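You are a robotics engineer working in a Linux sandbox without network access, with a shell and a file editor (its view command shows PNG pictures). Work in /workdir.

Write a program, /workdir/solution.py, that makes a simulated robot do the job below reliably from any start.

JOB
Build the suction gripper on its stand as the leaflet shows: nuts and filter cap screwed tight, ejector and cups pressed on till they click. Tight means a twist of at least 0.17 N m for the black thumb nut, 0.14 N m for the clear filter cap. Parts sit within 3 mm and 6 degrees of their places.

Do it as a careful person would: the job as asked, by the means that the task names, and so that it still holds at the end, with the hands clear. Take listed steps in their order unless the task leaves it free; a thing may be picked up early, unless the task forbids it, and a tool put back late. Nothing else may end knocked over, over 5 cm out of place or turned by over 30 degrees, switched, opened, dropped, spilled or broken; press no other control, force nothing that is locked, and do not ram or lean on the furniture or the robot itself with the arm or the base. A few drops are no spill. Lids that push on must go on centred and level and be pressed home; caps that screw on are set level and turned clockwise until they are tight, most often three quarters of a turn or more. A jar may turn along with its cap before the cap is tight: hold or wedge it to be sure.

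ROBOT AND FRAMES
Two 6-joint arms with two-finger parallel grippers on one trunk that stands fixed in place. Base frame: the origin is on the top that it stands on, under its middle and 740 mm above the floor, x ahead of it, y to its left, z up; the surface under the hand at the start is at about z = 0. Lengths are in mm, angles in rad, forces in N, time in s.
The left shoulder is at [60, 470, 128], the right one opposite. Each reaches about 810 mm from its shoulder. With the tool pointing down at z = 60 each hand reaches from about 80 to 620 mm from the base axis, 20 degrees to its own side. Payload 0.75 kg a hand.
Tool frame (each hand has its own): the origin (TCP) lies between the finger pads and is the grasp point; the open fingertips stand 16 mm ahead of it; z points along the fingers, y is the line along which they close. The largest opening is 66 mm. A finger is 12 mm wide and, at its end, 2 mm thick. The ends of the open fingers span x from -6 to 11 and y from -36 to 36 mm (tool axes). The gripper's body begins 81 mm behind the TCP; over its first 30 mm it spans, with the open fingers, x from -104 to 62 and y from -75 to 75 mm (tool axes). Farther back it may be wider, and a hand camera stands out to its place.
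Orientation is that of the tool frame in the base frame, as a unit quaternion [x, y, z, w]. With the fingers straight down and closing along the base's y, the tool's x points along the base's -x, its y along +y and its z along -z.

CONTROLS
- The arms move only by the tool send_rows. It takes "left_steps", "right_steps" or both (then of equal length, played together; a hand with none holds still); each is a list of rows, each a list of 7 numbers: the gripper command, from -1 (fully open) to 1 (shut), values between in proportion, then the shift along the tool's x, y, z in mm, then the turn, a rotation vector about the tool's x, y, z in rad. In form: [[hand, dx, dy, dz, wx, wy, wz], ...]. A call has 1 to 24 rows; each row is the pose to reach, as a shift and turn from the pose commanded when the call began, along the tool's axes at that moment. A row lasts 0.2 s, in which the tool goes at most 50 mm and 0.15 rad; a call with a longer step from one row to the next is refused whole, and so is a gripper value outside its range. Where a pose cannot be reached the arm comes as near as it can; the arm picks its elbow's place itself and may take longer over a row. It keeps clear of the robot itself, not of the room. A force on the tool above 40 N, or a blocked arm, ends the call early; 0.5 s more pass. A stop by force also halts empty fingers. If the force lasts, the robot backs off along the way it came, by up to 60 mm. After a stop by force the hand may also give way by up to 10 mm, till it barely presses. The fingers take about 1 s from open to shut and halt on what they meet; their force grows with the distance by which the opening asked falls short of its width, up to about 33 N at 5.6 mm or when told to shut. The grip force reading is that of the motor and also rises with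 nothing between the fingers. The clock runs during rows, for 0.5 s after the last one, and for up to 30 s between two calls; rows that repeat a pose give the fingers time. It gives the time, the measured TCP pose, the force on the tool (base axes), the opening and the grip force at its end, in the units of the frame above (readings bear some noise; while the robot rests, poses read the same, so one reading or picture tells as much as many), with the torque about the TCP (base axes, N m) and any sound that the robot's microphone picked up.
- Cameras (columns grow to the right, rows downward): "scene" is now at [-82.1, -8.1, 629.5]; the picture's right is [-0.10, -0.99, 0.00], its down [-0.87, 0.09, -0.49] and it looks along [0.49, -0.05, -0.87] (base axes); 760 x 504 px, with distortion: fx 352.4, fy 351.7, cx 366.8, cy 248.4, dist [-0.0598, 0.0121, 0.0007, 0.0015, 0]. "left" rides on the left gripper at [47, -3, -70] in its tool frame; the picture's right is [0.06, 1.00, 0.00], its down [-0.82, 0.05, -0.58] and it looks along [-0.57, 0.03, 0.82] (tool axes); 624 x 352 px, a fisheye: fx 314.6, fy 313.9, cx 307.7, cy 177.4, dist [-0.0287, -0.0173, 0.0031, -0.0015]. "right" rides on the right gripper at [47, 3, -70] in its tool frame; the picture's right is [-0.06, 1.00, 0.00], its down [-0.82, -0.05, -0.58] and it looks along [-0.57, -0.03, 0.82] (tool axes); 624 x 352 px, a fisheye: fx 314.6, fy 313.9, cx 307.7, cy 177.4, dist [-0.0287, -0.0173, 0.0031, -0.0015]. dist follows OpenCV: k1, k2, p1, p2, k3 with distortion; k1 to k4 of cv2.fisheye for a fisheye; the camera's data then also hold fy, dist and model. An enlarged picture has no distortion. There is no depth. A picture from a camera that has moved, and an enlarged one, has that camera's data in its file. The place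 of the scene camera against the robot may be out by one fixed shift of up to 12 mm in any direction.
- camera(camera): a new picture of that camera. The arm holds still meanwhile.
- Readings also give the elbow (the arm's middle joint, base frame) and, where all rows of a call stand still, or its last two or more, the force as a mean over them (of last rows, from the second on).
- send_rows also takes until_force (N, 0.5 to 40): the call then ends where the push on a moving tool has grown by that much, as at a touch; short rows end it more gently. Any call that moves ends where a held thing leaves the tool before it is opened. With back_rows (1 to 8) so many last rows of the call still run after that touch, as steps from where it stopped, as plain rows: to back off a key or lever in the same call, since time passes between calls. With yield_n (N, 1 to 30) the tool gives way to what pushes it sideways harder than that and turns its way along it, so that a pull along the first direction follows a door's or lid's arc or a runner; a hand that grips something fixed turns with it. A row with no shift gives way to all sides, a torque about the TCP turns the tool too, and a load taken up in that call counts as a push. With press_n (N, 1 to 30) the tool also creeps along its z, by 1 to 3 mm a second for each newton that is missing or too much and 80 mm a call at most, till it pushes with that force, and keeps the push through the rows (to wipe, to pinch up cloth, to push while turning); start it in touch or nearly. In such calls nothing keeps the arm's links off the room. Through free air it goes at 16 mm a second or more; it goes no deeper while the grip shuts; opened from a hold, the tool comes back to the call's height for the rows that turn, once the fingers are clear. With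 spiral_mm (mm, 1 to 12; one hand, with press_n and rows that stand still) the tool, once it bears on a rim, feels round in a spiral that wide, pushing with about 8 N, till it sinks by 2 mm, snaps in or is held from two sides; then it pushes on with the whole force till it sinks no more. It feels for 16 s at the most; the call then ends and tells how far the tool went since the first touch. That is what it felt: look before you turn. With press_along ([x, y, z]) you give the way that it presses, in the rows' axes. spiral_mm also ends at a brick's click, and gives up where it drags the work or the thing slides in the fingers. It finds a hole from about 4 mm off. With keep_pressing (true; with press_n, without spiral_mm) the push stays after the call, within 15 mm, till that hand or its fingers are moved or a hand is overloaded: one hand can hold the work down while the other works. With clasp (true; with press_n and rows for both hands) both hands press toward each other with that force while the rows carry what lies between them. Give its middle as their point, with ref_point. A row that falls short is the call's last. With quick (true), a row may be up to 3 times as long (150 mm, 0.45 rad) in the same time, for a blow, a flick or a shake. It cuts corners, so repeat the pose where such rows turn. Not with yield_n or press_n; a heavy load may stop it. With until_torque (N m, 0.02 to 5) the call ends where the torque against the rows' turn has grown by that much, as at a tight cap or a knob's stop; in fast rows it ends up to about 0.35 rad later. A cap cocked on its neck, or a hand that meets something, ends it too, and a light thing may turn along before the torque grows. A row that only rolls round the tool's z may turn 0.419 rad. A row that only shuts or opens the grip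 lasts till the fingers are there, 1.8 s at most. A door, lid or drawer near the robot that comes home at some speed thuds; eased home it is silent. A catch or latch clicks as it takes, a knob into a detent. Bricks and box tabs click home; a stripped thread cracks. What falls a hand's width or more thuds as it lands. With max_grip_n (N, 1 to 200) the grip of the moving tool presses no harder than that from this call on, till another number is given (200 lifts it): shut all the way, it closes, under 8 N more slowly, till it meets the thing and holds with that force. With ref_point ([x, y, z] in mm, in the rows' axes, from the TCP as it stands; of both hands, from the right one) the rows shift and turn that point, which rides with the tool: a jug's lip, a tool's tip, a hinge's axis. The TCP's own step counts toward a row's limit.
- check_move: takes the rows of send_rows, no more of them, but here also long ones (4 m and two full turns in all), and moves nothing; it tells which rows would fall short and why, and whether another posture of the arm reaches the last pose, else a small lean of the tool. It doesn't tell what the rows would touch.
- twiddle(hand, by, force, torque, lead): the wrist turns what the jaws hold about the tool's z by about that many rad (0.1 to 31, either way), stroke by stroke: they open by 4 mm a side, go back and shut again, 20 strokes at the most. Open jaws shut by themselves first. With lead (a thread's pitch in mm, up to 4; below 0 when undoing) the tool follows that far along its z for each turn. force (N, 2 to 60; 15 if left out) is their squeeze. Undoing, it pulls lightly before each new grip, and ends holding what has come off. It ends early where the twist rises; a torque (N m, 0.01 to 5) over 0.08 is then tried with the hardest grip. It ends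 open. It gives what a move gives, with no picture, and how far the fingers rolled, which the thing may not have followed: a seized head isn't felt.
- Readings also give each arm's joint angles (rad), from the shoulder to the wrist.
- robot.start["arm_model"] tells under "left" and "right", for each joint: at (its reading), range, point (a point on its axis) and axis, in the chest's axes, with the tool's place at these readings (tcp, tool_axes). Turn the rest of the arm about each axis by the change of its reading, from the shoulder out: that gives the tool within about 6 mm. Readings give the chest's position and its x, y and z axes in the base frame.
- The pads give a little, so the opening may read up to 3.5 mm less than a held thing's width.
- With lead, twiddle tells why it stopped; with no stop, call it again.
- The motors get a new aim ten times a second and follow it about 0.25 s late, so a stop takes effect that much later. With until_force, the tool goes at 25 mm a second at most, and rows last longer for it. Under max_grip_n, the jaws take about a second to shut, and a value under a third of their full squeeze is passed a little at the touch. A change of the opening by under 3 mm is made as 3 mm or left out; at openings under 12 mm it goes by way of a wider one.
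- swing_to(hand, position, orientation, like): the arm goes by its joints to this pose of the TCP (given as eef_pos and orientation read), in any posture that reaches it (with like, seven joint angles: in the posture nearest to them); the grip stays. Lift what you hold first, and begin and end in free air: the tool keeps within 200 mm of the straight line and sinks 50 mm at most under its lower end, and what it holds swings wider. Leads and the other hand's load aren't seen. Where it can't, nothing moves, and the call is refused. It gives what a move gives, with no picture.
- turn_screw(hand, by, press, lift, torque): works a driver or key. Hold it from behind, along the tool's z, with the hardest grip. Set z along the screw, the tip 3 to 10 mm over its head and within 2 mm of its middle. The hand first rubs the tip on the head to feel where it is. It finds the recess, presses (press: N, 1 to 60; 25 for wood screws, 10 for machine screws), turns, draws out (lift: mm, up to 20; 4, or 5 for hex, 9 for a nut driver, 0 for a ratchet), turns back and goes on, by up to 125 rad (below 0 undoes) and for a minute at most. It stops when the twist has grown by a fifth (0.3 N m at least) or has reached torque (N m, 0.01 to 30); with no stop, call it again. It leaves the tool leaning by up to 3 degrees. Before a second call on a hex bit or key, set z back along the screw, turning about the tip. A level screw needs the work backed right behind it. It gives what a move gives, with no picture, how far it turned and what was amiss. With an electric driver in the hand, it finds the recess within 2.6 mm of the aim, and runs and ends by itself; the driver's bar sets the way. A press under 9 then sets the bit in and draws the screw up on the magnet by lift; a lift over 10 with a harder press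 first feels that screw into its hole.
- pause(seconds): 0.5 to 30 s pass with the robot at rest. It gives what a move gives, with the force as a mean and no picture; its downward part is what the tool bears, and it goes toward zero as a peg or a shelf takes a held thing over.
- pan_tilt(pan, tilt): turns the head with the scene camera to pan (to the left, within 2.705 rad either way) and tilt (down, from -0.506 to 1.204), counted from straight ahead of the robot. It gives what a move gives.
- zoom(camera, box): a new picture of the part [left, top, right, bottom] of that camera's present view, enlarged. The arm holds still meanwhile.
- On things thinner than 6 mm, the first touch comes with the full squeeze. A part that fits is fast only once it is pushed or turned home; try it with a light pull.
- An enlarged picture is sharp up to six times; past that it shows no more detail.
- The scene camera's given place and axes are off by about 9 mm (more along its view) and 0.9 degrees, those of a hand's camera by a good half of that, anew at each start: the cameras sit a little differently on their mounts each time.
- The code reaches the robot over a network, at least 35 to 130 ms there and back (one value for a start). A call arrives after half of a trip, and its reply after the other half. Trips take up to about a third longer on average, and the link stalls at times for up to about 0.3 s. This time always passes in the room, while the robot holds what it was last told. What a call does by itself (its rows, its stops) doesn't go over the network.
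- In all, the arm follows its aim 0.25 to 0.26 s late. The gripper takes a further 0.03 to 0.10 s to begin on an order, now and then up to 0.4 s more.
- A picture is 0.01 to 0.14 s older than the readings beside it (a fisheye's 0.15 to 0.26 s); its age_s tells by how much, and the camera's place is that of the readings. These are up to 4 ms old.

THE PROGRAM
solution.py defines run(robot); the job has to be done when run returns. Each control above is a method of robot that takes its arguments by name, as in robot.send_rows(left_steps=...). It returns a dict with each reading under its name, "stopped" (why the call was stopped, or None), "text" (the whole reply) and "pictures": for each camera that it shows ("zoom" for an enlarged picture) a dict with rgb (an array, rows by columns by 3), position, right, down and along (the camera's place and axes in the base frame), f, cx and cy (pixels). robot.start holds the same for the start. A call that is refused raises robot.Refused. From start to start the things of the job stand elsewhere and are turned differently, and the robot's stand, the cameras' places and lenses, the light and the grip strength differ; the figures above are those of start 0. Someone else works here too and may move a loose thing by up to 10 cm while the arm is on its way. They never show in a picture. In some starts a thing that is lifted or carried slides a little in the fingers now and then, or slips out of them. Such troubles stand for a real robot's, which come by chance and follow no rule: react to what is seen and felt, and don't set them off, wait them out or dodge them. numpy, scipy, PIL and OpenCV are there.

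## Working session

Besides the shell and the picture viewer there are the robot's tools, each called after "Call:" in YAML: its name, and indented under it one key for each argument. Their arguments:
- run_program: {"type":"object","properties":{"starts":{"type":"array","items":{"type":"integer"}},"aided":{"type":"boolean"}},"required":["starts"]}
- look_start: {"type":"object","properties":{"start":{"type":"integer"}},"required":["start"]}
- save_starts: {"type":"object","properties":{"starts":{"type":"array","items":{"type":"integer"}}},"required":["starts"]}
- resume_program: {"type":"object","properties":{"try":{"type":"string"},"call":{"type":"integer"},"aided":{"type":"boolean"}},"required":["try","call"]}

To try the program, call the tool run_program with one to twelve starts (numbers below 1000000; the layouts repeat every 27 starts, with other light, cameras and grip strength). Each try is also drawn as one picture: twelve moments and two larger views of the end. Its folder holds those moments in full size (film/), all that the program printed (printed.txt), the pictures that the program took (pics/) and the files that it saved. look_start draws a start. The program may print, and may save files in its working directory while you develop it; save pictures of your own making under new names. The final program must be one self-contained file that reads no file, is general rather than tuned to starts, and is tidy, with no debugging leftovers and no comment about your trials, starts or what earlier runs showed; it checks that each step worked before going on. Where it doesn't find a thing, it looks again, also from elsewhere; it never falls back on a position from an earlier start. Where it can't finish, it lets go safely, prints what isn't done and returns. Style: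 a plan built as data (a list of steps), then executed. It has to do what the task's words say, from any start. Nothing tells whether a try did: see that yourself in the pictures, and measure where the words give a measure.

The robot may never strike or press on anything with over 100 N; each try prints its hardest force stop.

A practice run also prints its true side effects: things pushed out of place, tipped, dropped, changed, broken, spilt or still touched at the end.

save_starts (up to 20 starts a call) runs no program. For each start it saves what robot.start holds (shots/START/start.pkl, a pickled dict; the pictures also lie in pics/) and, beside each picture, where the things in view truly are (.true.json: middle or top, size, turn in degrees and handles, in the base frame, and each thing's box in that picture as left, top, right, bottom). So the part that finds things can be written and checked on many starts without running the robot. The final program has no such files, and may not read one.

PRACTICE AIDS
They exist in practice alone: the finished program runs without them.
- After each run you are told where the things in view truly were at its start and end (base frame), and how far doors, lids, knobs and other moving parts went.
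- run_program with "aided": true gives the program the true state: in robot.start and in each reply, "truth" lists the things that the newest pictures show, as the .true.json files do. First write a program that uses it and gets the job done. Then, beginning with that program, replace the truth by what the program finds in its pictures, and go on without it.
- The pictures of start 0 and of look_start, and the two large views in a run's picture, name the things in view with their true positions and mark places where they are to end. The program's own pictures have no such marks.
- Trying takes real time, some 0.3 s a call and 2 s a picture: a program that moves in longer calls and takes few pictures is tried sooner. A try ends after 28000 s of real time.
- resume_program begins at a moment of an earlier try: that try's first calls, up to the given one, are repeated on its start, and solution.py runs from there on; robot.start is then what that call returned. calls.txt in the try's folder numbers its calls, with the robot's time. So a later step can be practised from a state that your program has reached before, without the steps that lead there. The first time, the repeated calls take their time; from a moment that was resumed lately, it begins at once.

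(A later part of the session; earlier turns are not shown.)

View /tmp/m0.png

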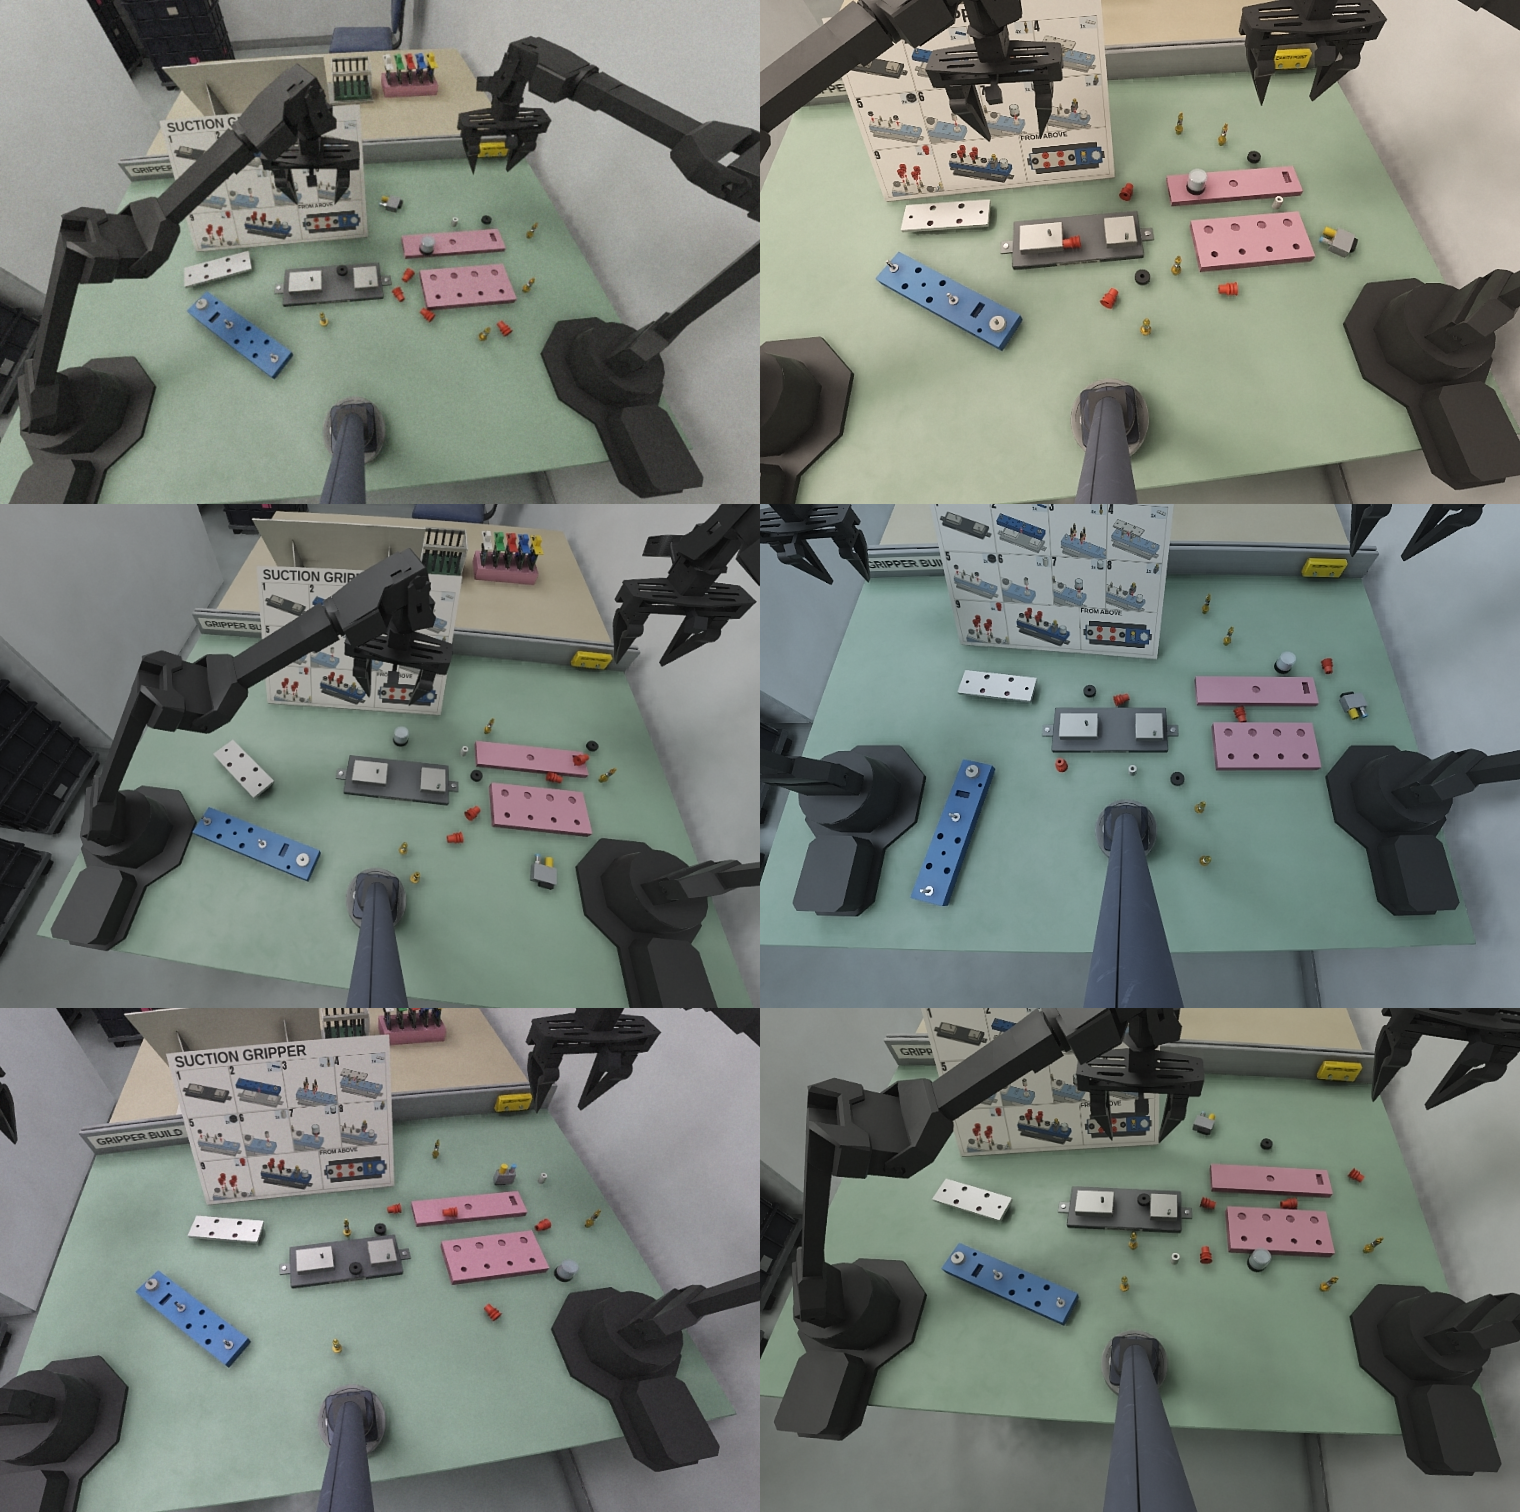

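View /tmp/m1.png

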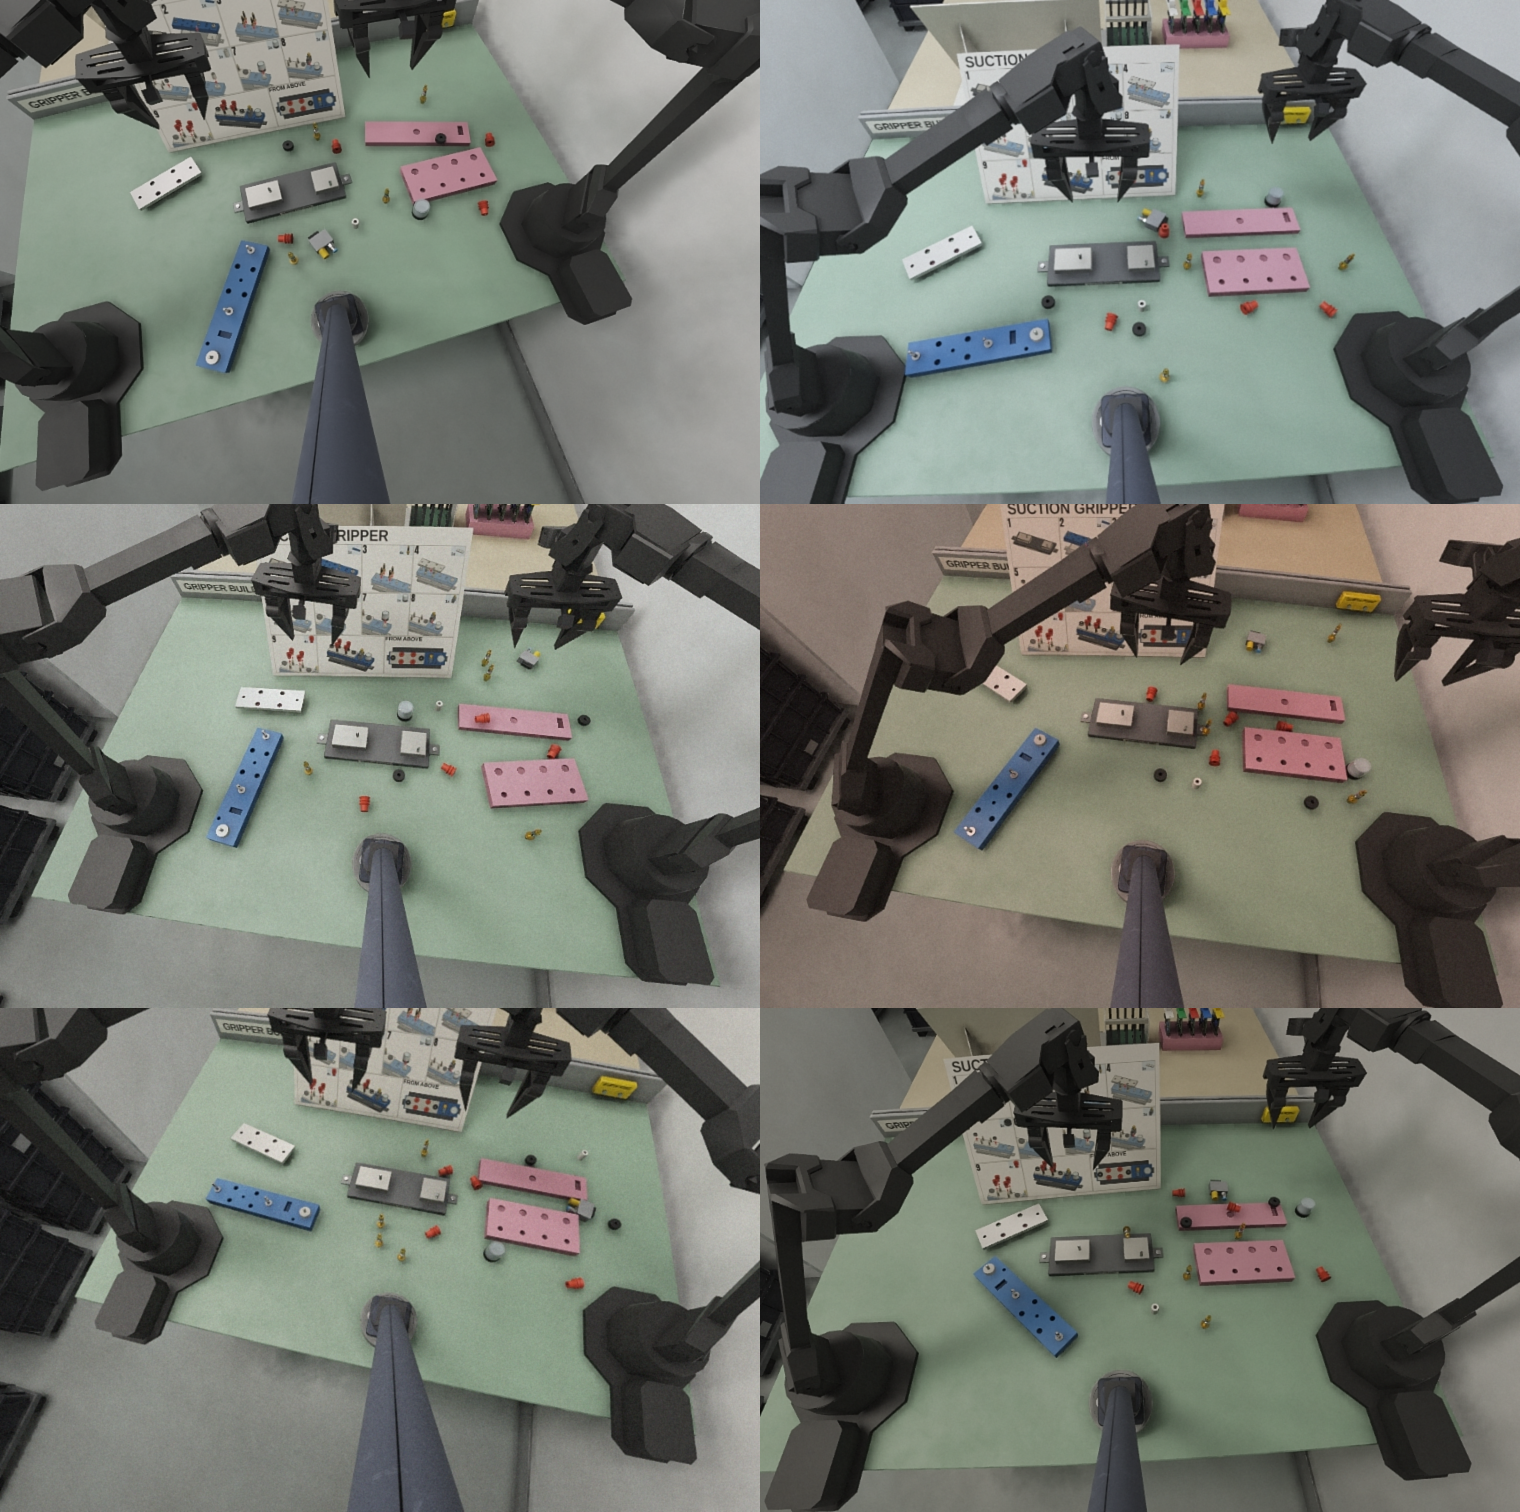

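```bash
cd /workdir; python3 - <<'EOF'
import json,glob,pickle,collections
import numpy as np
D=collections.defaultdict(list)
for s in range(14):
    seen={}
    for c in ('scene','left','right'):
        t=json.load(open(f'shots/{s}/pics/000_{c}.true.json'))
        for th in t['things']:
            seen[(th['name'],tuple(th['centre']))]=th
    for th in seen.values():
        D[th['name']].append((s,*map(int,th['centre']),int(th['yaw']),th['tilt'],tuple(map(int,th['size']))))
for k,v in D.items():
    print(k, set(x[-1] for x in v))
    print('  ',' '.join(str(x[:-1]).replace(' ','') for x in v))
st=pickle.load(open(f'shots/0/start.pkl','rb'))
print(st.keys()); print({k:v for k,v in st['pictures']['left'].items() if k!='rgb'})
for s in range(14):
    st=pickle.load(open(f'shots/{s}/start.pkl','rb'))
    print(s, st['left_eef_pos'], st['right_eef_pos'], st['head pan, tilt'], st['pictures']['scene']['position'], st['pictures']['scene']['f'], st['pictures']['left']['f'], st['pictures']['right']['f'], st['arm_model']['left']['point'][:2],st['chest position'])
EOF
cat runs/001_start0/calls.txt | head -5
```

```text
blue manifold {(242, 56, 46)}
   (0,228,283,23,-70,0) (1,196,223,23,52,0) (2,206,237,23,-123,0) (3,75,235,23,-104,0) (4,6,293,23,-12,0) (5,216,270,23,48,0) (6,130,223,23,70,0) (7,88,183,23,151,0) (8,133,245,23,-82,0) (9,124,278,23,171,0) (10,125,260,23,-22,0) (11,193,309,23,-95,0) (12,189,180,23,46,0) (13,183,263,23,19,0)
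keeper plate {(148, 52, 8)}
   (0,372,337,16,-95,0) (1,351,290,16,-76,0) (2,361,252,16,-92,0) (3,227,306,16,-127,0) (4,286,254,16,-98,0) (5,400,215,16,-104,0) (6,295,326,16,-106,0) (7,391,290,16,-69,0) (8,330,350,16,-59,0) (9,324,278,16,-88,0) (10,362,364,16,-118,0) (11,346,361,16,-107,0) (12,370,222,16,-63,0) (13,374,314,16,-90,0)
white filter {(14, 14, 22)}
   (0,394,-463,11,176,0) (1,443,-279,11,-1,0) (2,331,-327,11,-151,0) (3,330,-162,11,82,0) (4,112,-12,11,108,0) (5,446,-490,11,-97,0) (6,191,-65,11,-107,0) (7,182,-79,11,-149,0) (8,197,-39,11,69,0) (9,350,-95,11,-20,0) (10,173,-82,11,39,0) (11,475,-376,11,101,0) (12,166,-71,11,-152,0) (13,385,-21,11,-129,0)
brass plunger {(16, 16, 55)}
   (0,378,-38,28,132,0) (0,69,-18,28,-166,0) (0,410,-103,28,-139,0) (0,275,-398,28,-137,0) (1,203,49,28,-46,0) (1,144,-261,28,-65,0) (1,240,-388,28,-113,0) (1,387,-455,28,-2,0) (2,527,-184,28,82,0) (2,489,-262,28,-53,0) (2,123,-64,28,3,0) (2,217,-125,28,92,0) (3,95,-42,28,-163,0) (3,395,-219,28,-71,0) (3,46,-66,28,167,0) (3,297,-463,28,-155,0) (4,400,-214,28,48,0) (4,41,-127,28,-128,0) (4,-47,-129,28,-140,0) (4,487,-175,28,-180,0) (5,358,-32,28,131,0) (5,556,-266,28,-21,0) (5,310,-539,28,97,0) (5,119,12,28,123,0) (6,133,22,28,-77,0) (6,215,11,28,40,0) (6,151,-328,28,45,0) (6,231,-425,28,175,0) (7,139,57,28,-162,0) (7,458,-327,28,71,0) (7,420,-55,28,132,0) (7,218,-156,28,125,0) (8,463,-187,28,134,0) (8,262,-440,28,98,0) (8,69,-66,28,142,0) (8,279,-133,28,162,0) (9,164,161,28,124,0) (9,81,-268,28,102,0) (9,489,-204,28,31,0) (9,444,-206,28,-112,0) (10,178,-368,28,29,0) (10,286,-95,32,108,0) (10,584,-385,28,30,0) (10,348,-84,28,96,0) (11,196,51,28,-59,0) (11,154,47,28,152,0) (11,133,-3,28,120,0) (11,398,-11,28,58,0) (12,339,-26,18,-20,57) (12,232,-140,28,169,0) (12,131,-160,28,178,0) (12,326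,-265,28,79,0) (13,116,-257,28,-109,0) (13,182,-317,28,74,0) (13,162,-22,28,80,0) (13,71,-153,28,-164,0)
black thumb nut {(24, 24, 15)}
   (0,186,-165,8,23,0) (0,204,-49,8,32,0) (1,445,-363,8,-141,0) (1,318,7,20,-126,0) (2,211,-70,8,-161,0) (2,442,-314,8,-13,0) (3,272,-187,8,-147,0) (3,382,-459,8,170,0) (4,96,-92,8,123,0) (4,277,71,8,-161,0) (5,358,-100,8,97,0) (5,265,-38,20,93,0) (6,307,-6,20,-72,0) (6,475,-263,8,36,0) (7,414,15,8,-167,0) (7,325,-318,22,-9,0) (8,214,132,8,56,0) (8,154,-31,8,-127,0) (9,175,-19,8,-64,0) (9,351,-417,8,167,0) (10,182,-14,8,-72,0) (10,163,-292,8,176,0) (11,434,-255,8,3,0) (11,305,-439,8,89,0) (12,403,-361,22,128,0) (12,355,-154,22,100,0) (13,442,-423,8,-30,0) (13,354,111,12,81,90)
clear filter cap {(33, 33, 36)}
   (0,470,-174,18,10,0) (1,362,-191,32,13,0) (2,376,-187,32,-92,0) (3,348,-21,18,131,0) (4,342,-326,18,-40,0) (5,205,-436,18,4,0) (6,194,-214,18,-105,0) (7,172,-216,18,-17,0) (8,438,-346,18,171,0) (9,324,-22,18,-137,0) (10,240,-385,18,47,0) (11,181,-182,18,-147,0) (12,390,-432,18,-42,0) (13,443,-312,18,-127,0)
vacuum ejector {(18, 40, 56)}
   (0,95,-278,9,-141,90) (1,525,-130,9,56,90) (2,243,-410,9,43,90) (3,84,-302,9,-20,90) (4,250,-455,9,-179,90) (5,452,-397,28,-6,0) (6,527,-132,9,-30,90) (7,159,-5,9,-170,90) (8,395,-77,9,47,90) (9,517,-313,9,-44,90) (10,548,-205,9,159,90) (11,326,-368,9,49,90) (12,456,-247,9,165,90) (13,291,-474,9,-10,90)
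red suction cup {(22, 22, 27)}
   (0,201,-1,10,153,88) (0,331,-416,10,6,88) (0,213,-123,10,-35,88) (0,159,-59,10,-91,88) (1,298,-137,10,141,88) (1,202,-162,10,41,88) (1,252,-111,10,-159,88) (1,158,-310,10,22,88) (2,176,-201,10,85,88) (2,385,-65,10,62,88) (2,181,-16,10,-35,88) (2,280,38,22,172,88) (3,130,-138,10,104,88) (3,286,-355,10,-11,88) (3,187,-176,10,40,88) (3,333,-417,24,24,88) (4,123,117,14,-150,180) (4,339,-419,10,-180,88) (4,259,8,10,-68,88) (4,223,-222,10,112,88) (5,147,-270,10,26,88) (5,318,-436,10,108,88) (5,369,-248,24,85,88) (5,405,-138,10,91,88) (6,323,-287,10,10,88) (6,203,-121,10,1,88) (6,403,-442,10,-126,88) (6,314,-130,10,-105,88) (7,382,-90,10,-75,88) (7,190,65,10,74,88) (7,304,-434,10,-20,88) (7,141,-347,10,166,88) (8,169,19,10,162,88) (8,363,-97,14,-78,180) (8,174,-379,10,35,88) (8,186,-235,10,-68,88) (9,108,42,10,-177,88) (9,262,-336,10,148,88) (9,319,-185,24,103,88) (9,200,-117,10,62,88) (10,363,21,10,170,88) (10,232,-115,10,-5,88) (10,320,-255,10,-95,88) (10,322,-144,10,143,88) (11,150,-346,10,109,88) (11,201,-56,10,128,88) (11,359,-64,10,119,88) (11,343,-134,10,115,88) (12,450,-152,10,-37,88) (12,214,-37,10,60,88) (12,225,-419,10,11,88) (12,391,-266,24,-36,88) (13,199,-141,10,49,88) (13,283,-375,10,-160,88) (13,345,-401,10,-100,88) (13,383,-107,10,-8,88)
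keeper rest {(120, 34, 12)}
   (0,372,337,6,-95,0) (4,286,254,6,-98,0) (7,391,290,6,-69,0) (13,374,314,6,-90,0)
fittings holder {(240, 60, 14)}
   (1,380,-260,7,-90,0) (8,380,-260,7,-90,0) (9,330,-260,7,-90,0) (11,380,-260,7,-90,0) (12,380,-260,7,-90,0)
leaflet {(420, 193, 265)}
   (2,515,166,133,-89,0) (3,520,101,133,-88,0)
plunger holder {(190, 90, 18)}
   (5,260,-310,9,-90,0) (6,260,-260,9,-90,0) (10,259,-266,9,-90,0)
dict_keys(['stopped', 'text', 'time', 'left_eef_pos', 'left_orientation', 'left_wrist_force', 'left_torque', 'left_grip_width', 'left_grip_force', 'left_joint angles', 'left_elbow', 'right_eef_pos', 'right_orientation', 'right_wrist_force', 'right_torque', 'right_grip_width', 'right_grip_force', 'right_joint angles', 'right_elbow', 'chest position', 'chest axes', 'head pan, tilt', 'pictures', 'arm_model'])
{'position': array([348.9, 465.2, 273. ]), 'right': array([-0.0579,  0.9983,  0.003 ]), 'down': array([0.8275, 0.0464, 0.5595]), 'along': array([ 0.5585,  0.0349, -0.8288]), 'f': 314.6, 'cx': 307.7, 'cy': 177.4, 'fy': 313.9, 'dist': array([-0.0287, -0.0173,  0.0031, -0.0015]), 'model': 'fisheye', 'age_s': 0.244}
0 [394.2, 468.3, 201.8] [281.8, -214.9, 319.3] [-0.103, 1.056] [-82.1  -8.1 629.5] 352.4 314.6 314.6 [[60.0, 470.0, -48.0], [60.0, 470.0, 0.0]] [0.0, 0.1, 128.0]
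1 [349.7, 40.9, 222.2] [402.2, -295.7, 224.5] [-0.082, 0.932] [-71.7  -7.3 639.8] 322.8 314.6 314.6 [[60.0, 470.0, -48.0], [60.0, 470.0, 0.0]] [-0.1, -0.1, 128.1]
2 [342.3, 84.2, 222.4] [326.8, -260.4, 265.3] [-0.115, 1.047] [-81.5  -9.1 630.1] 428.1 314.6 314.6 [[60.0, 470.0, -48.0], [60.0, 470.0, 0.0]] [-0.2, 0.1, 128.1]
3 [287.6, 7.6, 221.9] [341.7, -356.5, 306.9] [0.105, 1.004] [-77.6   8.8 633.6] 338.5 314.6 314.6 [[60.0, 470.0, -48.0], [60.0, 470.0, 0.0]] [0.0, 0.1, 128.0]
4 [394.5, 471.3, 202.0] [287.4, -305.4, 339.0] [-0.017, 1.201] [-95.1  -1.1 619.1] 365.0 314.6 314.6 [[60.0, 470.0, -48.0], [60.0, 470.0, 0.0]] [-0.1, 0.1, 128.0]
5 [396.7, 467.9, 302.5] [329.7, -348.2, 310.5] [-0.157, 1.005] [-78.3 -12.9 633.5] 363.6 314.6 314.6 [[60.0, 470.0, -48.0], [60.0, 470.0, 0.0]] [0.1, -0.1, 128.1]
6 [287.4, 12.4, 221.8] [283.5, -308.2, 316.2] [0.054, 1.129] [-88.5   3.9 623.9] 372.2 314.6 314.6 [[60.0, 470.0, -48.0], [60.0, 470.0, 0.0]] [0.0, -0.1, 127.9]
7 [320.1, 148.7, 245.0] [305.6, -177.7, 270.1] [-0.281, 1.201] [-97.7 -18.  619. ] 324.0 314.6 314.6 [[60.0, 470.0, -48.0], [60.0, 470.0, 0.0]] [0.0, 0.1, 128.0]
8 [287.1, 23.9, 222.4] [405.1, -302.3, 224.3] [-0.052, 0.983] [-75.7  -4.3 635.4] 375.6 314.6 314.6 [[60.0, 470.0, -48.0], [60.0, 470.0, 0.0]] [-0.1, -0.0, 128.1]
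9 [321.4, 146.4, 223.7] [354.0, -219.9, 224.8] [0.113, 1.107] [-86.7   8.5 625.6] 332.0 314.6 314.6 [[60.0, 470.0, -48.0], [60.0, 470.0, 0.0]] [-0.1, 0.1, 128.0]
10 [287.1, 7.4, 222.3] [277.9, -352.9, 249.0] [0.14, 1.103] [-86.6  10.3 625.8] 351.5 314.6 314.6 [[60.0, 470.0, -48.0], [60.0, 470.0, 0.0]] [0.0, 0.0, 127.8]
11 [313.4, 164.4, 248.3] [340.5, -86.9, 222.6] [0.213, 1.201] [-96.5  13.8 619.1] 316.8 314.6 314.6 [[60.0, 470.0, -48.0], [60.0, 470.0, 0.0]] [-0.0, -0.0, 128.0]
12 [347.5, 60.5, 222.1] [433.0, -333.8, 224.2] [-0.044, 1.047] [-81.1  -3.3 630.1] 341.1 314.6 314.6 [[60.0, 470.0, -48.0], [60.0, 470.0, 0.0]] [-0.0, 0.1, 128.2]
13 [394.7, 470.1, 202.2] [279.6, -312.2, 314.8] [0.042, 1.119] [-87.4   3.1 624.7] 370.5 314.6 314.6 [[60.0, 470.0, -48.0], [60.0, 470.0, 0.0]] [-0.1, 0.1, 128.0]
1 0.1 s zoom
2 0.1 s zoom
3 0.2 s zoom
4 0.3 s zoom
5 0.4 s zoom
```

```bash
cd /workdir; cat > solution.py <<'EOF'
import pickle, time, os
import numpy as np
from scipy.spatial.transform import Rotation as Rot
def pose(r,h):
    T=np.eye(4); T[:3,:3]=Rot.from_quat(r[h+'_orientation']).as_matrix(); T[:3,3]=r[h+'_eef_pos']; return T
def down(yaw): return Rot.from_euler('z',yaw,degrees=True).as_matrix()@np.diag([-1.,1,-1])
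def run(robot):
    print(os.getcwd(), [a for a in dir(robot) if not a.startswith('_')])
    cmd={h:pose(robot.start,h) for h in ('left','right')}
    def go(h,p,R,g=-1,hold=0):
        T=cmd[h]; d=T[:3,:3].T@(np.array(p)-T[:3,3]); w=Rot.from_matrix(T[:3,:3].T@R).as_rotvec()
        n=int(max(np.linalg.norm(d)/30,np.linalg.norm(w)/0.14))+1
        rows=[[g,*(d*k/n),*(w*k/n)] for k in range(1,n+1)]; rows+=[rows[-1]]*hold
        t=time.time()
        r=robot.send_rows(**{h+'_steps':rows})
        cmd[h]=np.eye(4); cmd[h][:3,:3]=R; cmd[h][:3,3]=p
        M=pose(r,h)
        print('go',h,p,'err',(M[:3,3]-p).round(1),np.degrees(Rot.from_matrix(M[:3,:3]@R.T).as_rotvec()).round(2),'F',r[h+'_wrist_force'],'w',r[h+'_grip_width'],'t',r['time'],'real %.1f'%(time.time()-t),list(r['pictures']),r['stopped'])
        return r
    def pic(c,box=None):
        t=time.time(); r=robot.camera(camera=c) if box is None else robot.zoom(camera=c,box=box)
        print('pic',c,box,'real %.1f'%(time.time()-t),{k:(v['rgb'].shape,v['f']) for k,v in r['pictures'].items()}, [k for k in r if k not in('pictures',)][:6])
        return r
    r=go('right',[300,-150,200],down(0)); print(r['text'])
    r=go('right',[290,-10,130],down(0))
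    pic('right'); pic('scene'); pic('scene',[290,90,450,250])
    r=go('right',[290,-10,90],down(0))
    pic('right'); 
    r=go('right',[290,-10,90],down(0),g=1,hold=5)
    pic('right'); pic('right',[250,120,370,190])
    for k in range(8): go('right',[290+0.5*(k+1),-10,90],down(0),g=1)
    for k in range(8): go('right',[294-0.5*(k+1),-10,90],down(0),g=1)
    for k in range(8): go('right',[290,-10+0.5*(k+1),90],down(0),g=1)
    for k in range(8): go('right',[290,-6-0.5*(k+1),90],down(0),g=1)
    for k in range(8): go('right',[290,-10,90+1*(k+1)],down(0),g=1)
    for k in range(8): go('right',[290,-10,98-1*(k+1)],down(0),g=1)
    r=go('left',[230,280,150],down(20)); pic('left')
    r=go('left',[200,200,100],down(20)); pic('left'); pic('scene')
EOF
```

```text
(no output)
```

Call:
run_program:
  starts: [0]
  aided: true

```text
start 0: the program ran to its end; ended at 48 s after 63 calls; force stops 0; side effects: none; picture: runs/003_start0/film.png
truly, at the start (base frame, mm): blue manifold middle [228.0, 283.0, 23.0], turned -70.0 degrees; keeper plate middle [372.0, 337.0, 16.0], turned -95.0 degrees; white filter middle [394.0, -463.0, 11.0], turned 176.0 degrees; brass plunger middle [378.0, -38.0, 28.0], turned 132.0 degrees; brass plunger middle [69.0, -18.0, 28.0], turned -166.0 degrees; brass plunger middle [410.0, -103.0, 28.0], turned -139.0 degrees; brass plunger middle [275.0, -398.0, 28.0], turned -137.0 degrees; black thumb nut middle [186.0, -165.0, 8.0], turned 23.0 degrees; black thumb nut middle [204.0, -49.0, 8.0], turned 32.0 degrees; clear filter cap middle [470.0, -174.0, 18.0], turned 10.0 degrees; vacuum ejector middle [95.0, -278.0, 9.0], turned -141.0 degrees; red suction cup middle [201.0, -1.0, 10.0], turned 153.0 degrees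; red suction cup middle [331.0, -416.0, 10.0], turned 6.0 degrees; red suction cup middle [213.0, -123.0, 10.0], turned -35.0 degrees; red suction cup middle [159.0, -59.0, 10.0], turned -91.0 degrees; keeper rest middle [372.0, 337.0, 6.0], turned -95.0 degrees
truly, at the end (base frame, mm): blue manifold middle [228.0, 283.0, 23.0], turned -70.0 degrees; keeper plate middle [372.0, 337.0, 16.0], turned -95.0 degrees; white filter middle [394.0, -463.0, 11.0], turned 176.0 degrees; brass plunger middle [378.0, -38.0, 28.0], turned 132.0 degrees; brass plunger middle [69.0, -18.0, 28.0], turned -166.0 degrees; brass plunger middle [410.0, -103.0, 28.0], turned -139.0 degrees; brass plunger middle [275.0, -398.0, 28.0], turned -137.0 degrees; black thumb nut middle [186.0, -165.0, 8.0], turned 23.0 degrees; black thumb nut middle [204.0, -49.0, 8.0], turned 32.0 degrees; clear filter cap middle [470.0, -174.0, 18.0], turned 10.0 degrees; vacuum ejector middle [95.0, -278.0, 9.0], turned -141.0 degrees; red suction cup middle [201.0, -1.0, 10.0], turned 153.0 degrees; red suction cup middle [331.0, -416.0, 10.0], turned 6.0 degrees; red suction cup middle [213.0, -123.0, 10.0], turned -35.0 degrees; red suction cup middle [159.0, -59.0, 10.0], turned -91.0 degrees; keeper rest middle [372.0, 337.0, 6.0], turned -95.0 degrees
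1.1, 2.5, 0.8] w 0.0 t 30.8 real 0.6 [] None
go right [290, -10.0, 90] err [ 2.   0.8 -3.6] [-0.57 -0.11  0.  ] F [0.4, 3.1, 0.1] w 0.0 t 31.6 real 0.4 [] None
go right [290, -10, 91] err [ 1.9  0.8 -4.6] [-0.57 -0.11  0.  ] F [1.3, 1.6, 0.0] w 0.0 t 32.3 real 0.4 [] None
go right [290, -10, 92] err [ 1.9  0.7 -5.6] [-0.57 -0.11  0.  ] F [2.2, 1.7, 0.5] w 0.0 t 33.1 real 0.5 [] None
go right [290, -10, 93] err [ 1.7  0.4 -6.6] [-0.69 -0.11  0.  ] F [0.7, 1.9, 0.2] w 0.0 t 33.8 real 0.5 [] None
go right [290, -10, 94] err [ 1.6  0.  -7.6] [-0.8  -0.11  0.  ] F [0.6, 3.4, -0.2] w 0.0 t 34.6 real 0.4 [] None
go right [290, -10, 95] err [ 1.  -1.  -8.4] [-1.15  0.11  0.  ] F [0.1, 0.1, -1.1] w 0.0 t 35.3 real 0.5 [] None
go right [290, -10, 96] err [ 1.  -1.  -9.2] [-1.15  0.11  0.  ] F [-0.3, -0.2, -0.1] w 0.0 t 36.1 real 0.6 [] None
go right [290, -10, 97] err [  0.7  -1.5 -10. ] [-1.38  0.23  0.  ] F [-1.0, 0.5, -0.6] w 0.0 t 36.9 real 0.4 [] None
go right [290, -10, 98] err [  0.7  -1.9 -10.9] [-1.38  0.23  0.  ] F [0.4, 0.0, -0.6] w 0.0 t 37.6 real 0.4 [] None
go right [290, -10, 97] err [ 0.7 -1.8 -9.7] [-1.38  0.23  0.  ] F [-0.3, -0.3, -1.3] w 0.0 t 38.4 real 0.4 [] None
go right [290, -10, 96] err [ 0.8 -1.8 -8.5] [-1.38  0.23  0.  ] F [0.2, 0.1, -0.7] w 0.0 t 39.2 real 0.4 [] None
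go right [290, -10, 95] err [ 0.9 -1.4 -7.4] [-1.15  0.11  0.  ] F [0.7, 0.1, -0.7] w 0.0 t 39.9 real 0.4 [] None
go right [290, -10, 94] err [ 1.3 -0.5 -6.5] [-0.92  0.    0.  ] F [0.5, 1.9, 0.4] w 0.0 t 40.7 real 0.4 [] None
go right [290, -10, 93] err [ 1.5  0.  -5.5] [-0.8  -0.11  0.  ] F [1.5, 2.5, -0.5] w 0.0 t 41.4 real 0.7 [] None
go right [290, -10, 92] err [ 1.6  0.3 -4.3] [-0.69 -0.11  0.  ] F [1.0, 0.9, -0.2] w 0.0 t 42.2 real 0.4 [] None
go right [290, -10, 91] err [ 1.8  0.6 -3.3] [-0.57 -0.23  0.  ] F [1.0, 0.7, -0.1] w 0.0 t 43.0 real 0.4 [] None
go right [290, -10, 90] err [ 2.   1.  -2.4] [-0.46 -0.23  0.  ] F [0.3, 1.1, 1.1] w 0.0 t 43.7 real 0.4 [] None
go left [230, 280, 150] err [1.  0.9 2.6] [ 0.01 -0.7  -0.3 ] F [0.6, 0.8, 0.7] w 66.0 t 46.1 real 1.3 [] None
pic left None real 0.9 {'left': ((352, 624, 3), 314.6)} ['stopped', 'text', 'taken', 'truth']
go left [200, 200, 100] err [ 0.1  8.4 -4.6] [ 1.1  -0.27 -0.19] F [-0.3, 2.4, 0.5] w 66.0 t 47.5 real 0.7 [] None
pic left None real 0.6 {'left': ((352, 624, 3), 314.6)} ['stopped', 'text', 'taken', 'truth']
pic scene None real 0.6 {'scene': ((504, 760, 3), 352.4)} ['stopped', 'text', 'taken', 'truth']
```

```bash
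cd /workdir; cat runs/002_start0/printed.txt; ls runs/002_start0/pics
```

```text
cat: runs/002_start0/printed.txt: No such file or directory
ls: cannot access 'runs/002_start0/pics': No such file or directory
```

```bash
cd /workdir; ls runs; cut -c1-200 runs/003_start0/printed.txt | head -75; ls runs/003_start0/pics
```

```text
001_start0
003_start0
/workdir/runs/003_start0 ['Refused', 'start']
go right [300, -150, 200] err [ 1.7 -0.8  3.4] [ 0.34 -0.23 -0.11] F [1.7, 1.1, 0.3] w 66.0 t 1.7 real 0.8 [] None
time: 1.7
left_eef_pos: [393.9, 468.2, 201.9]
left_orientation: [0.0, 1.0, 0.001, -0.01]
left_wrist_force: [-0.2, -0.3, 0.2]
left_torque: [-0.01, -0.06, -0.03]
left_grip_width: 66.0
left_grip_force: 0.0
left_joint angles: [0.005, -0.066, 0.0, 1.737, -0.002, 1.492, 0.005]
left_elbow: [99.0, 470.1, 430.9]
right_eef_pos: [301.7, -150.8, 203.4]
right_orientation: [0.001, 1.0, 0.003, 0.002]
right_wrist_force: [1.7, 1.1, 0.3]
right_torque: [-0.02, -0.02, -0.02]
right_grip_width: 66.0
right_grip_force: 0.0
right_joint angles: [0.922, 0.136, 0.0, 1.482, 0.002, 1.518, 0.923]
right_elbow: [120.0, -391.1, 417.1]
right joints allow a turn about the tool's z of: [2.094, -3.84]
chest position: [0.0, 0.1, 128.0]
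chest axes: [[1.0, 0.0, 0.0], [0.0, 1.0, 0.0], [0.0, 0.0, 1.0]]
head pan, tilt: [-0.103, 1.056]
go right [290, -10, 130] err [ 0.6 -2.5 -0.7] [-0.46  0.    0.  ] F [-1.9, -3.2, -0.5] w 66.0 t 3.4 real 0.9 [] None
pic right None real 0.7 {'right': ((352, 624, 3), 314.6)} ['stopped', 'text', 'taken', 'truth']
pic scene None real 0.7 {'scene': ((504, 760, 3), 352.4)} ['stopped', 'text', 'taken', 'truth']
pic scene [290, 90, 450, 250] real 0.5 {'zoom': ((505, 760, 3), 1091.1)} ['stopped', 'text', '3.10 times; it has an f, cx and cy of its own', 'truth']
go right [290, -10, 90] err [2.2 0.6 4.5] [ 0.11 -0.34  0.  ] F [0.1, 0.5, 1.1] w 66.0 t 4.6 real 0.5 [] None
pic right None real 0.6 {'right': ((352, 624, 3), 314.6)} ['stopped', 'text', 'taken', 'truth']
go right [290, -10, 90] err [ 2.1 -0.1 -0.5] [ 0.   -0.34  0.  ] F [-0.2, -0.7, 0.7] w 0.0 t 7.2 real 1.1 [] None
pic right None real 0.6 {'right': ((352, 624, 3), 314.6)} ['stopped', 'text', 'taken', 'truth']
pic right [250, 120, 370, 190] real 0.6 {'zoom': ((624, 624, 3), 1594.4)} ['stopped', 'text', '5.07 times; it has an f, cx and cy of its own', 'truth']
go right [290.5, -10, 90] err [ 1.5 -0.1 -0.6] [-0.11 -0.34  0.  ] F [0.9, 1.0, -0.3] w 0.0 t 8.1 real 0.4 [] None
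go right [291.0, -10, 90] err [ 1.  -0.1 -0.7] [-0.11 -0.34  0.  ] F [0.9, 1.1, -0.1] w 0.0 t 8.9 real 0.4 [] None
go right [291.5, -10, 90] err [ 0.4 -0.2 -0.8] [-0.11 -0.34  0.  ] F [0.1, 0.6, -0.2] w 0.0 t 9.6 real 0.6 [] None
go right [292.0, -10, 90] err [-0.2 -0.6 -0.8] [-0.23 -0.34  0.  ] F [-1.7, -2.0, 0.1] w 0.0 t 10.4 real 0.4 [] None
go right [292.5, -10, 90] err [-0.9 -1.4 -0.6] [-0.46 -0.23  0.  ] F [-2.6, -4.1, 0.1] w 0.0 t 11.2 real 0.4 [] None
go right [293.0, -10, 90] err [-1.3 -1.3 -0.6] [-0.34 -0.23  0.  ] F [-1.6, -4.2, -0.1] w 0.0 t 11.9 real 0.4 [] None
go right [293.5, -10, 90] err [-1.6 -1.  -0.3] [-0.46 -0.23  0.  ] F [-1.8, -4.3, -0.6] w 0.0 t 12.7 real 0.4 [] None
go right [294.0, -10, 90] err [-2.  -0.9 -1. ] [-0.46 -0.11  0.  ] F [-0.7, -3.7, -1.4] w 0.0 t 13.4 real 0.4 [] None
go right [293.5, -10, 90] err [-1.6 -0.7 -0.8] [-0.46 -0.23  0.  ] F [-2.5, -3.4, -0.4] w 0.0 t 14.2 real 0.4 [] None
go right [293.0, -10, 90] err [-1.1 -0.7 -0.7] [-0.46 -0.23  0.  ] F [-2.0, -3.0, -1.1] w 0.0 t 14.9 real 0.6 [] None
go right [292.5, -10, 90] err [-0.5 -0.6 -0.7] [-0.46 -0.23  0.  ] F [-1.2, -2.7, 0.2] w 0.0 t 15.7 real 0.4 [] None
go right [292.0, -10, 90] err [ 0.  -0.5 -0.7] [-0.46 -0.23  0.  ] F [-0.5, -1.2, 0.0] w 0.0 t 16.4 real 0.4 [] None
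go right [291.5, -10, 90] err [ 0.6 -0.5 -0.7] [-0.46 -0.23  0.  ] F [-1.6, -1.3, -0.2] w 0.0 t 17.2 real 0.4 [] None
go right [291.0, -10, 90] err [ 1.1 -0.3 -0.7] [-0.34 -0.23  0.  ] F [-0.5, -0.2, 1.2] w 0.0 t 18.0 real 0.4 [] None
go right [290.5, -10, 90] err [ 2.   0.4 -0.7] [-0.23 -0.34  0.  ] F [0.7, 1.1, 1.0] w 0.0 t 18.7 real 0.4 [] None
go right [290.0, -10, 90] err [ 2.4  0.4 -0.8] [-0.23 -0.34  0.  ] F [0.0, 0.6, 0.8] w 0.0 t 19.5 real 0.5 [] None
go right [290, -9.5, 90] err [ 2.3 -0.3 -0.9] [-0.34 -0.34  0.  ] F [0.1, -0.7, -0.2] w 0.0 t 20.2 real 0.6 [] None
go right [290, -9.0, 90] err [ 2.3 -0.8 -1. ] [-0.34 -0.34  0.  ] F [-0.9, -0.6, 0.2] w 0.0 t 21.0 real 0.4 [] None
go right [290, -8.5, 90] err [ 2.1 -1.6 -1. ] [-0.34 -0.23  0.  ] F [-0.8, -1.1, -0.9] w 0.0 t 21.7 real 0.4 [] None
go right [290, -8.0, 90] err [ 2.1 -2.  -1.2] [-0.34 -0.23  0.  ] F [-1.4, -3.8, -0.4] w 0.0 t 22.5 real 0.4 [] None
go right [290, -7.5, 90] err [ 2.  -2.6 -1.2] [-0.46 -0.23  0.  ] F [-1.8, -3.1, -0.4] w 0.0 t 23.2 real 0.4 [] None
go right [290, -7.0, 90] err [ 2.3 -2.4 -1. ] [-0.46 -0.23  0.  ] F [-1.0, -4.3, -0.5] w 0.0 t 24.0 real 0.4 [] None
go right [290, -6.5, 90] err [ 2.6 -2.4 -0.7] [-0.46 -0.23 -0.11] F [-1.2, -3.7, -0.8] w 0.0 t 24.7 real 0.4 [] None
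go right [290, -6.0, 90] err [ 2.8 -2.4 -0.6] [-0.46 -0.23 -0.11] F [-2.0, -3.6, -0.3] w 0.0 t 25.5 real 0.6 [] None
go right [290, -6.5, 90] err [ 2.7 -1.8 -0.7] [-0.46 -0.23 -0.11] F [-1.2, -1.0, 0.2] w 0.0 t 26.2 real 0.4 [] None
go right [290, -7.0, 90] err [ 2.7 -1.3 -0.7] [-0.46 -0.23 -0.11] F [0.0, -0.4, -0.2] w 0.0 t 27.0 real 0.4 [] None
go right [290, -7.5, 90] err [ 3.1 -0.2 -0.9] [-0.34 -0.34  0.  ] F [1.4, -0.1, 0.4] w 0.0 t 27.8 real 0.4 [] None
go right [290, -8.0, 90] err [ 2.8  0.2 -1.3] [-0.46 -0.23  0.  ] F [0.8, 2.0, -0.4] w 0.0 t 28.5 real 0.4 [] None
go right [290, -8.5, 90] err [ 2.7  0.6 -1.5] [-0.46 -0.23  0.  ] F [1.1, 1.1, 1.2] w 0.0 t 29.3 real 0.4 [] None
go right [290, -9.0, 90] err [ 2.6  1.1 -1.5] [-0.46 -0.23  0.  ] F [1.0, 0.6, 0.4] w 0.0 t 30.0 real 0.4 [] None
go right [290, -9.5, 90] err [ 2.   0.4 -3.5] [-0.57 -0.23  0.  ] F [1.1, 2.5, 0.8] w 0.0 t 30.8 real 0.6 [] None
go right [290, -10.0, 90] err [ 2.   0.8 -3.6] [-0.57 -0.11  0.  ] F [0.4, 3.1, 0.1] w 0.0 t 31.6 real 0.4 [] None
go right [290, -10, 91] err [ 1.9  0.8 -4.6] [-0.57 -0.11  0.  ] F [1.3, 1.6, 0.0] w 0.0 t 32.3 real 0.4 [] None
go right [290, -10, 92] err [ 1.9  0.7 -5.6] [-0.57 -0.11  0.  ] F [2.2, 1.7, 0.5] w 0.0 t 33.1 real 0.5 [] None
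go right [290, -10, 93] err [ 1.7  0.4 -6.6] [-0.69 -0.11  0.  ] F [0.7, 1.9, 0.2] w 0.0 t 33.8 real 0.5 [] None
go right [290, -10, 94] err [ 1.6  0.  -7.6] [-0.8  -0.11  0.  ] F [0.6, 3.4, -0.2] w 0.0 t 34.6 real 0.4 [] None
go right [290, -10, 95] err [ 1.  -1.  -8.4] [-1.15  0.11  0.  ] F [0.1, 0.1, -1.1] w 0.0 t 35.3 real 0.5 [] None
go right [290, -10, 96] err [ 1.  -1.  -9.2] [-1.15  0.11  0.  ] F [-0.3, -0.2, -0.1] w 0.0 t 36.1 real 0.6 [] None
go right [290, -10, 97] err [  0.7  -1.5 -10. ] [-1.38  0.23  0.  ] F [-1.0, 0.5, -0.6] w 0.0 t 36.9 real 0.4 [] None
go right [290, -10, 98] err [  0.7  -1.9 -10.9] [-1.38  0.23  0.  ] F [0.4, 0.0, -0.6] w 0.0 t 37.6 real 0.4 [] None
go right [290, -10, 97] err [ 0.7 -1.8 -9.7] [-1.38  0.23  0.  ] F [-0.3, -0.3, -1.3] w 0.0 t 38.4 real 0.4 [] None
go right [290, -10, 96] err [ 0.8 -1.8 -8.5] [-1.38  0.23  0.  ] F [0.2, 0.1, -0.7] w 0.0 t 39.2 real 0.4 [] None
go right [290, -10, 95] err [ 0.9 -1.4 -7.4] [-1.15  0.11  0.  ] F [0.7, 0.1, -0.7] w 0.0 t 39.9 real 0.4 [] None
000_left.json
000_left.png
000_right.json
000_right.png
000_scene.json
000_scene.png
003_right.json
003_right.png
004_scene.json
004_scene.png
005_zoom.json
005_zoom.png
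007_right.json
007_right.png
009_right.json
009_right.png
010_zoom.json
010_zoom.png
068_left.json
068_left.png
070_left.json
070_left.png
071_scene.json
071_scene.png
```

```bash
cd /workdir/runs/003_start0/pics; python3 - <<'EOF'
from PIL import Image
M=Image.new('RGB',(624*2,352*3))
for i,n in enumerate(['003_right','007_right','009_right','068_left','070_left']): M.paste(Image.open(n+'.png'),(624*(i%2),352*(i//2)))
M.paste(Image.open('010_zoom.png').resize((352,352)),(624,704))
M.save('/tmp/a.png')
M=Image.new('RGB',(760*2,505))
M.paste(Image.open('005_zoom.png'),(0,0));M.paste(Image.open('071_scene.png'),(760,0)); M.save('/tmp/b.png')
EOF
cat 010_zoom.json 009_right.json
```

```text
{"position": [244.3, -6.7, 158.8], "right": [0.0614, 0.9981, -0.001], "down": [0.8133, -0.0494, 0.5798], "along": [0.5786, -0.0364, -0.8148], "f": 1594.4, "cx": 299.7, "cy": 429.0, "age_s": 0.181}{"position": [244.3, -6.7, 158.8], "right": [0.0614, 0.9981, -0.001], "down": [0.8133, -0.0494, 0.5798], "along": [0.5786, -0.0363, -0.8148], "f": 314.6, "cx": 307.7, "cy": 177.4, "fy": 313.9, "dist": [-0.0287, -0.0173, 0.0031, -0.0015], "model": "fisheye", "age_s": 0.154}
```

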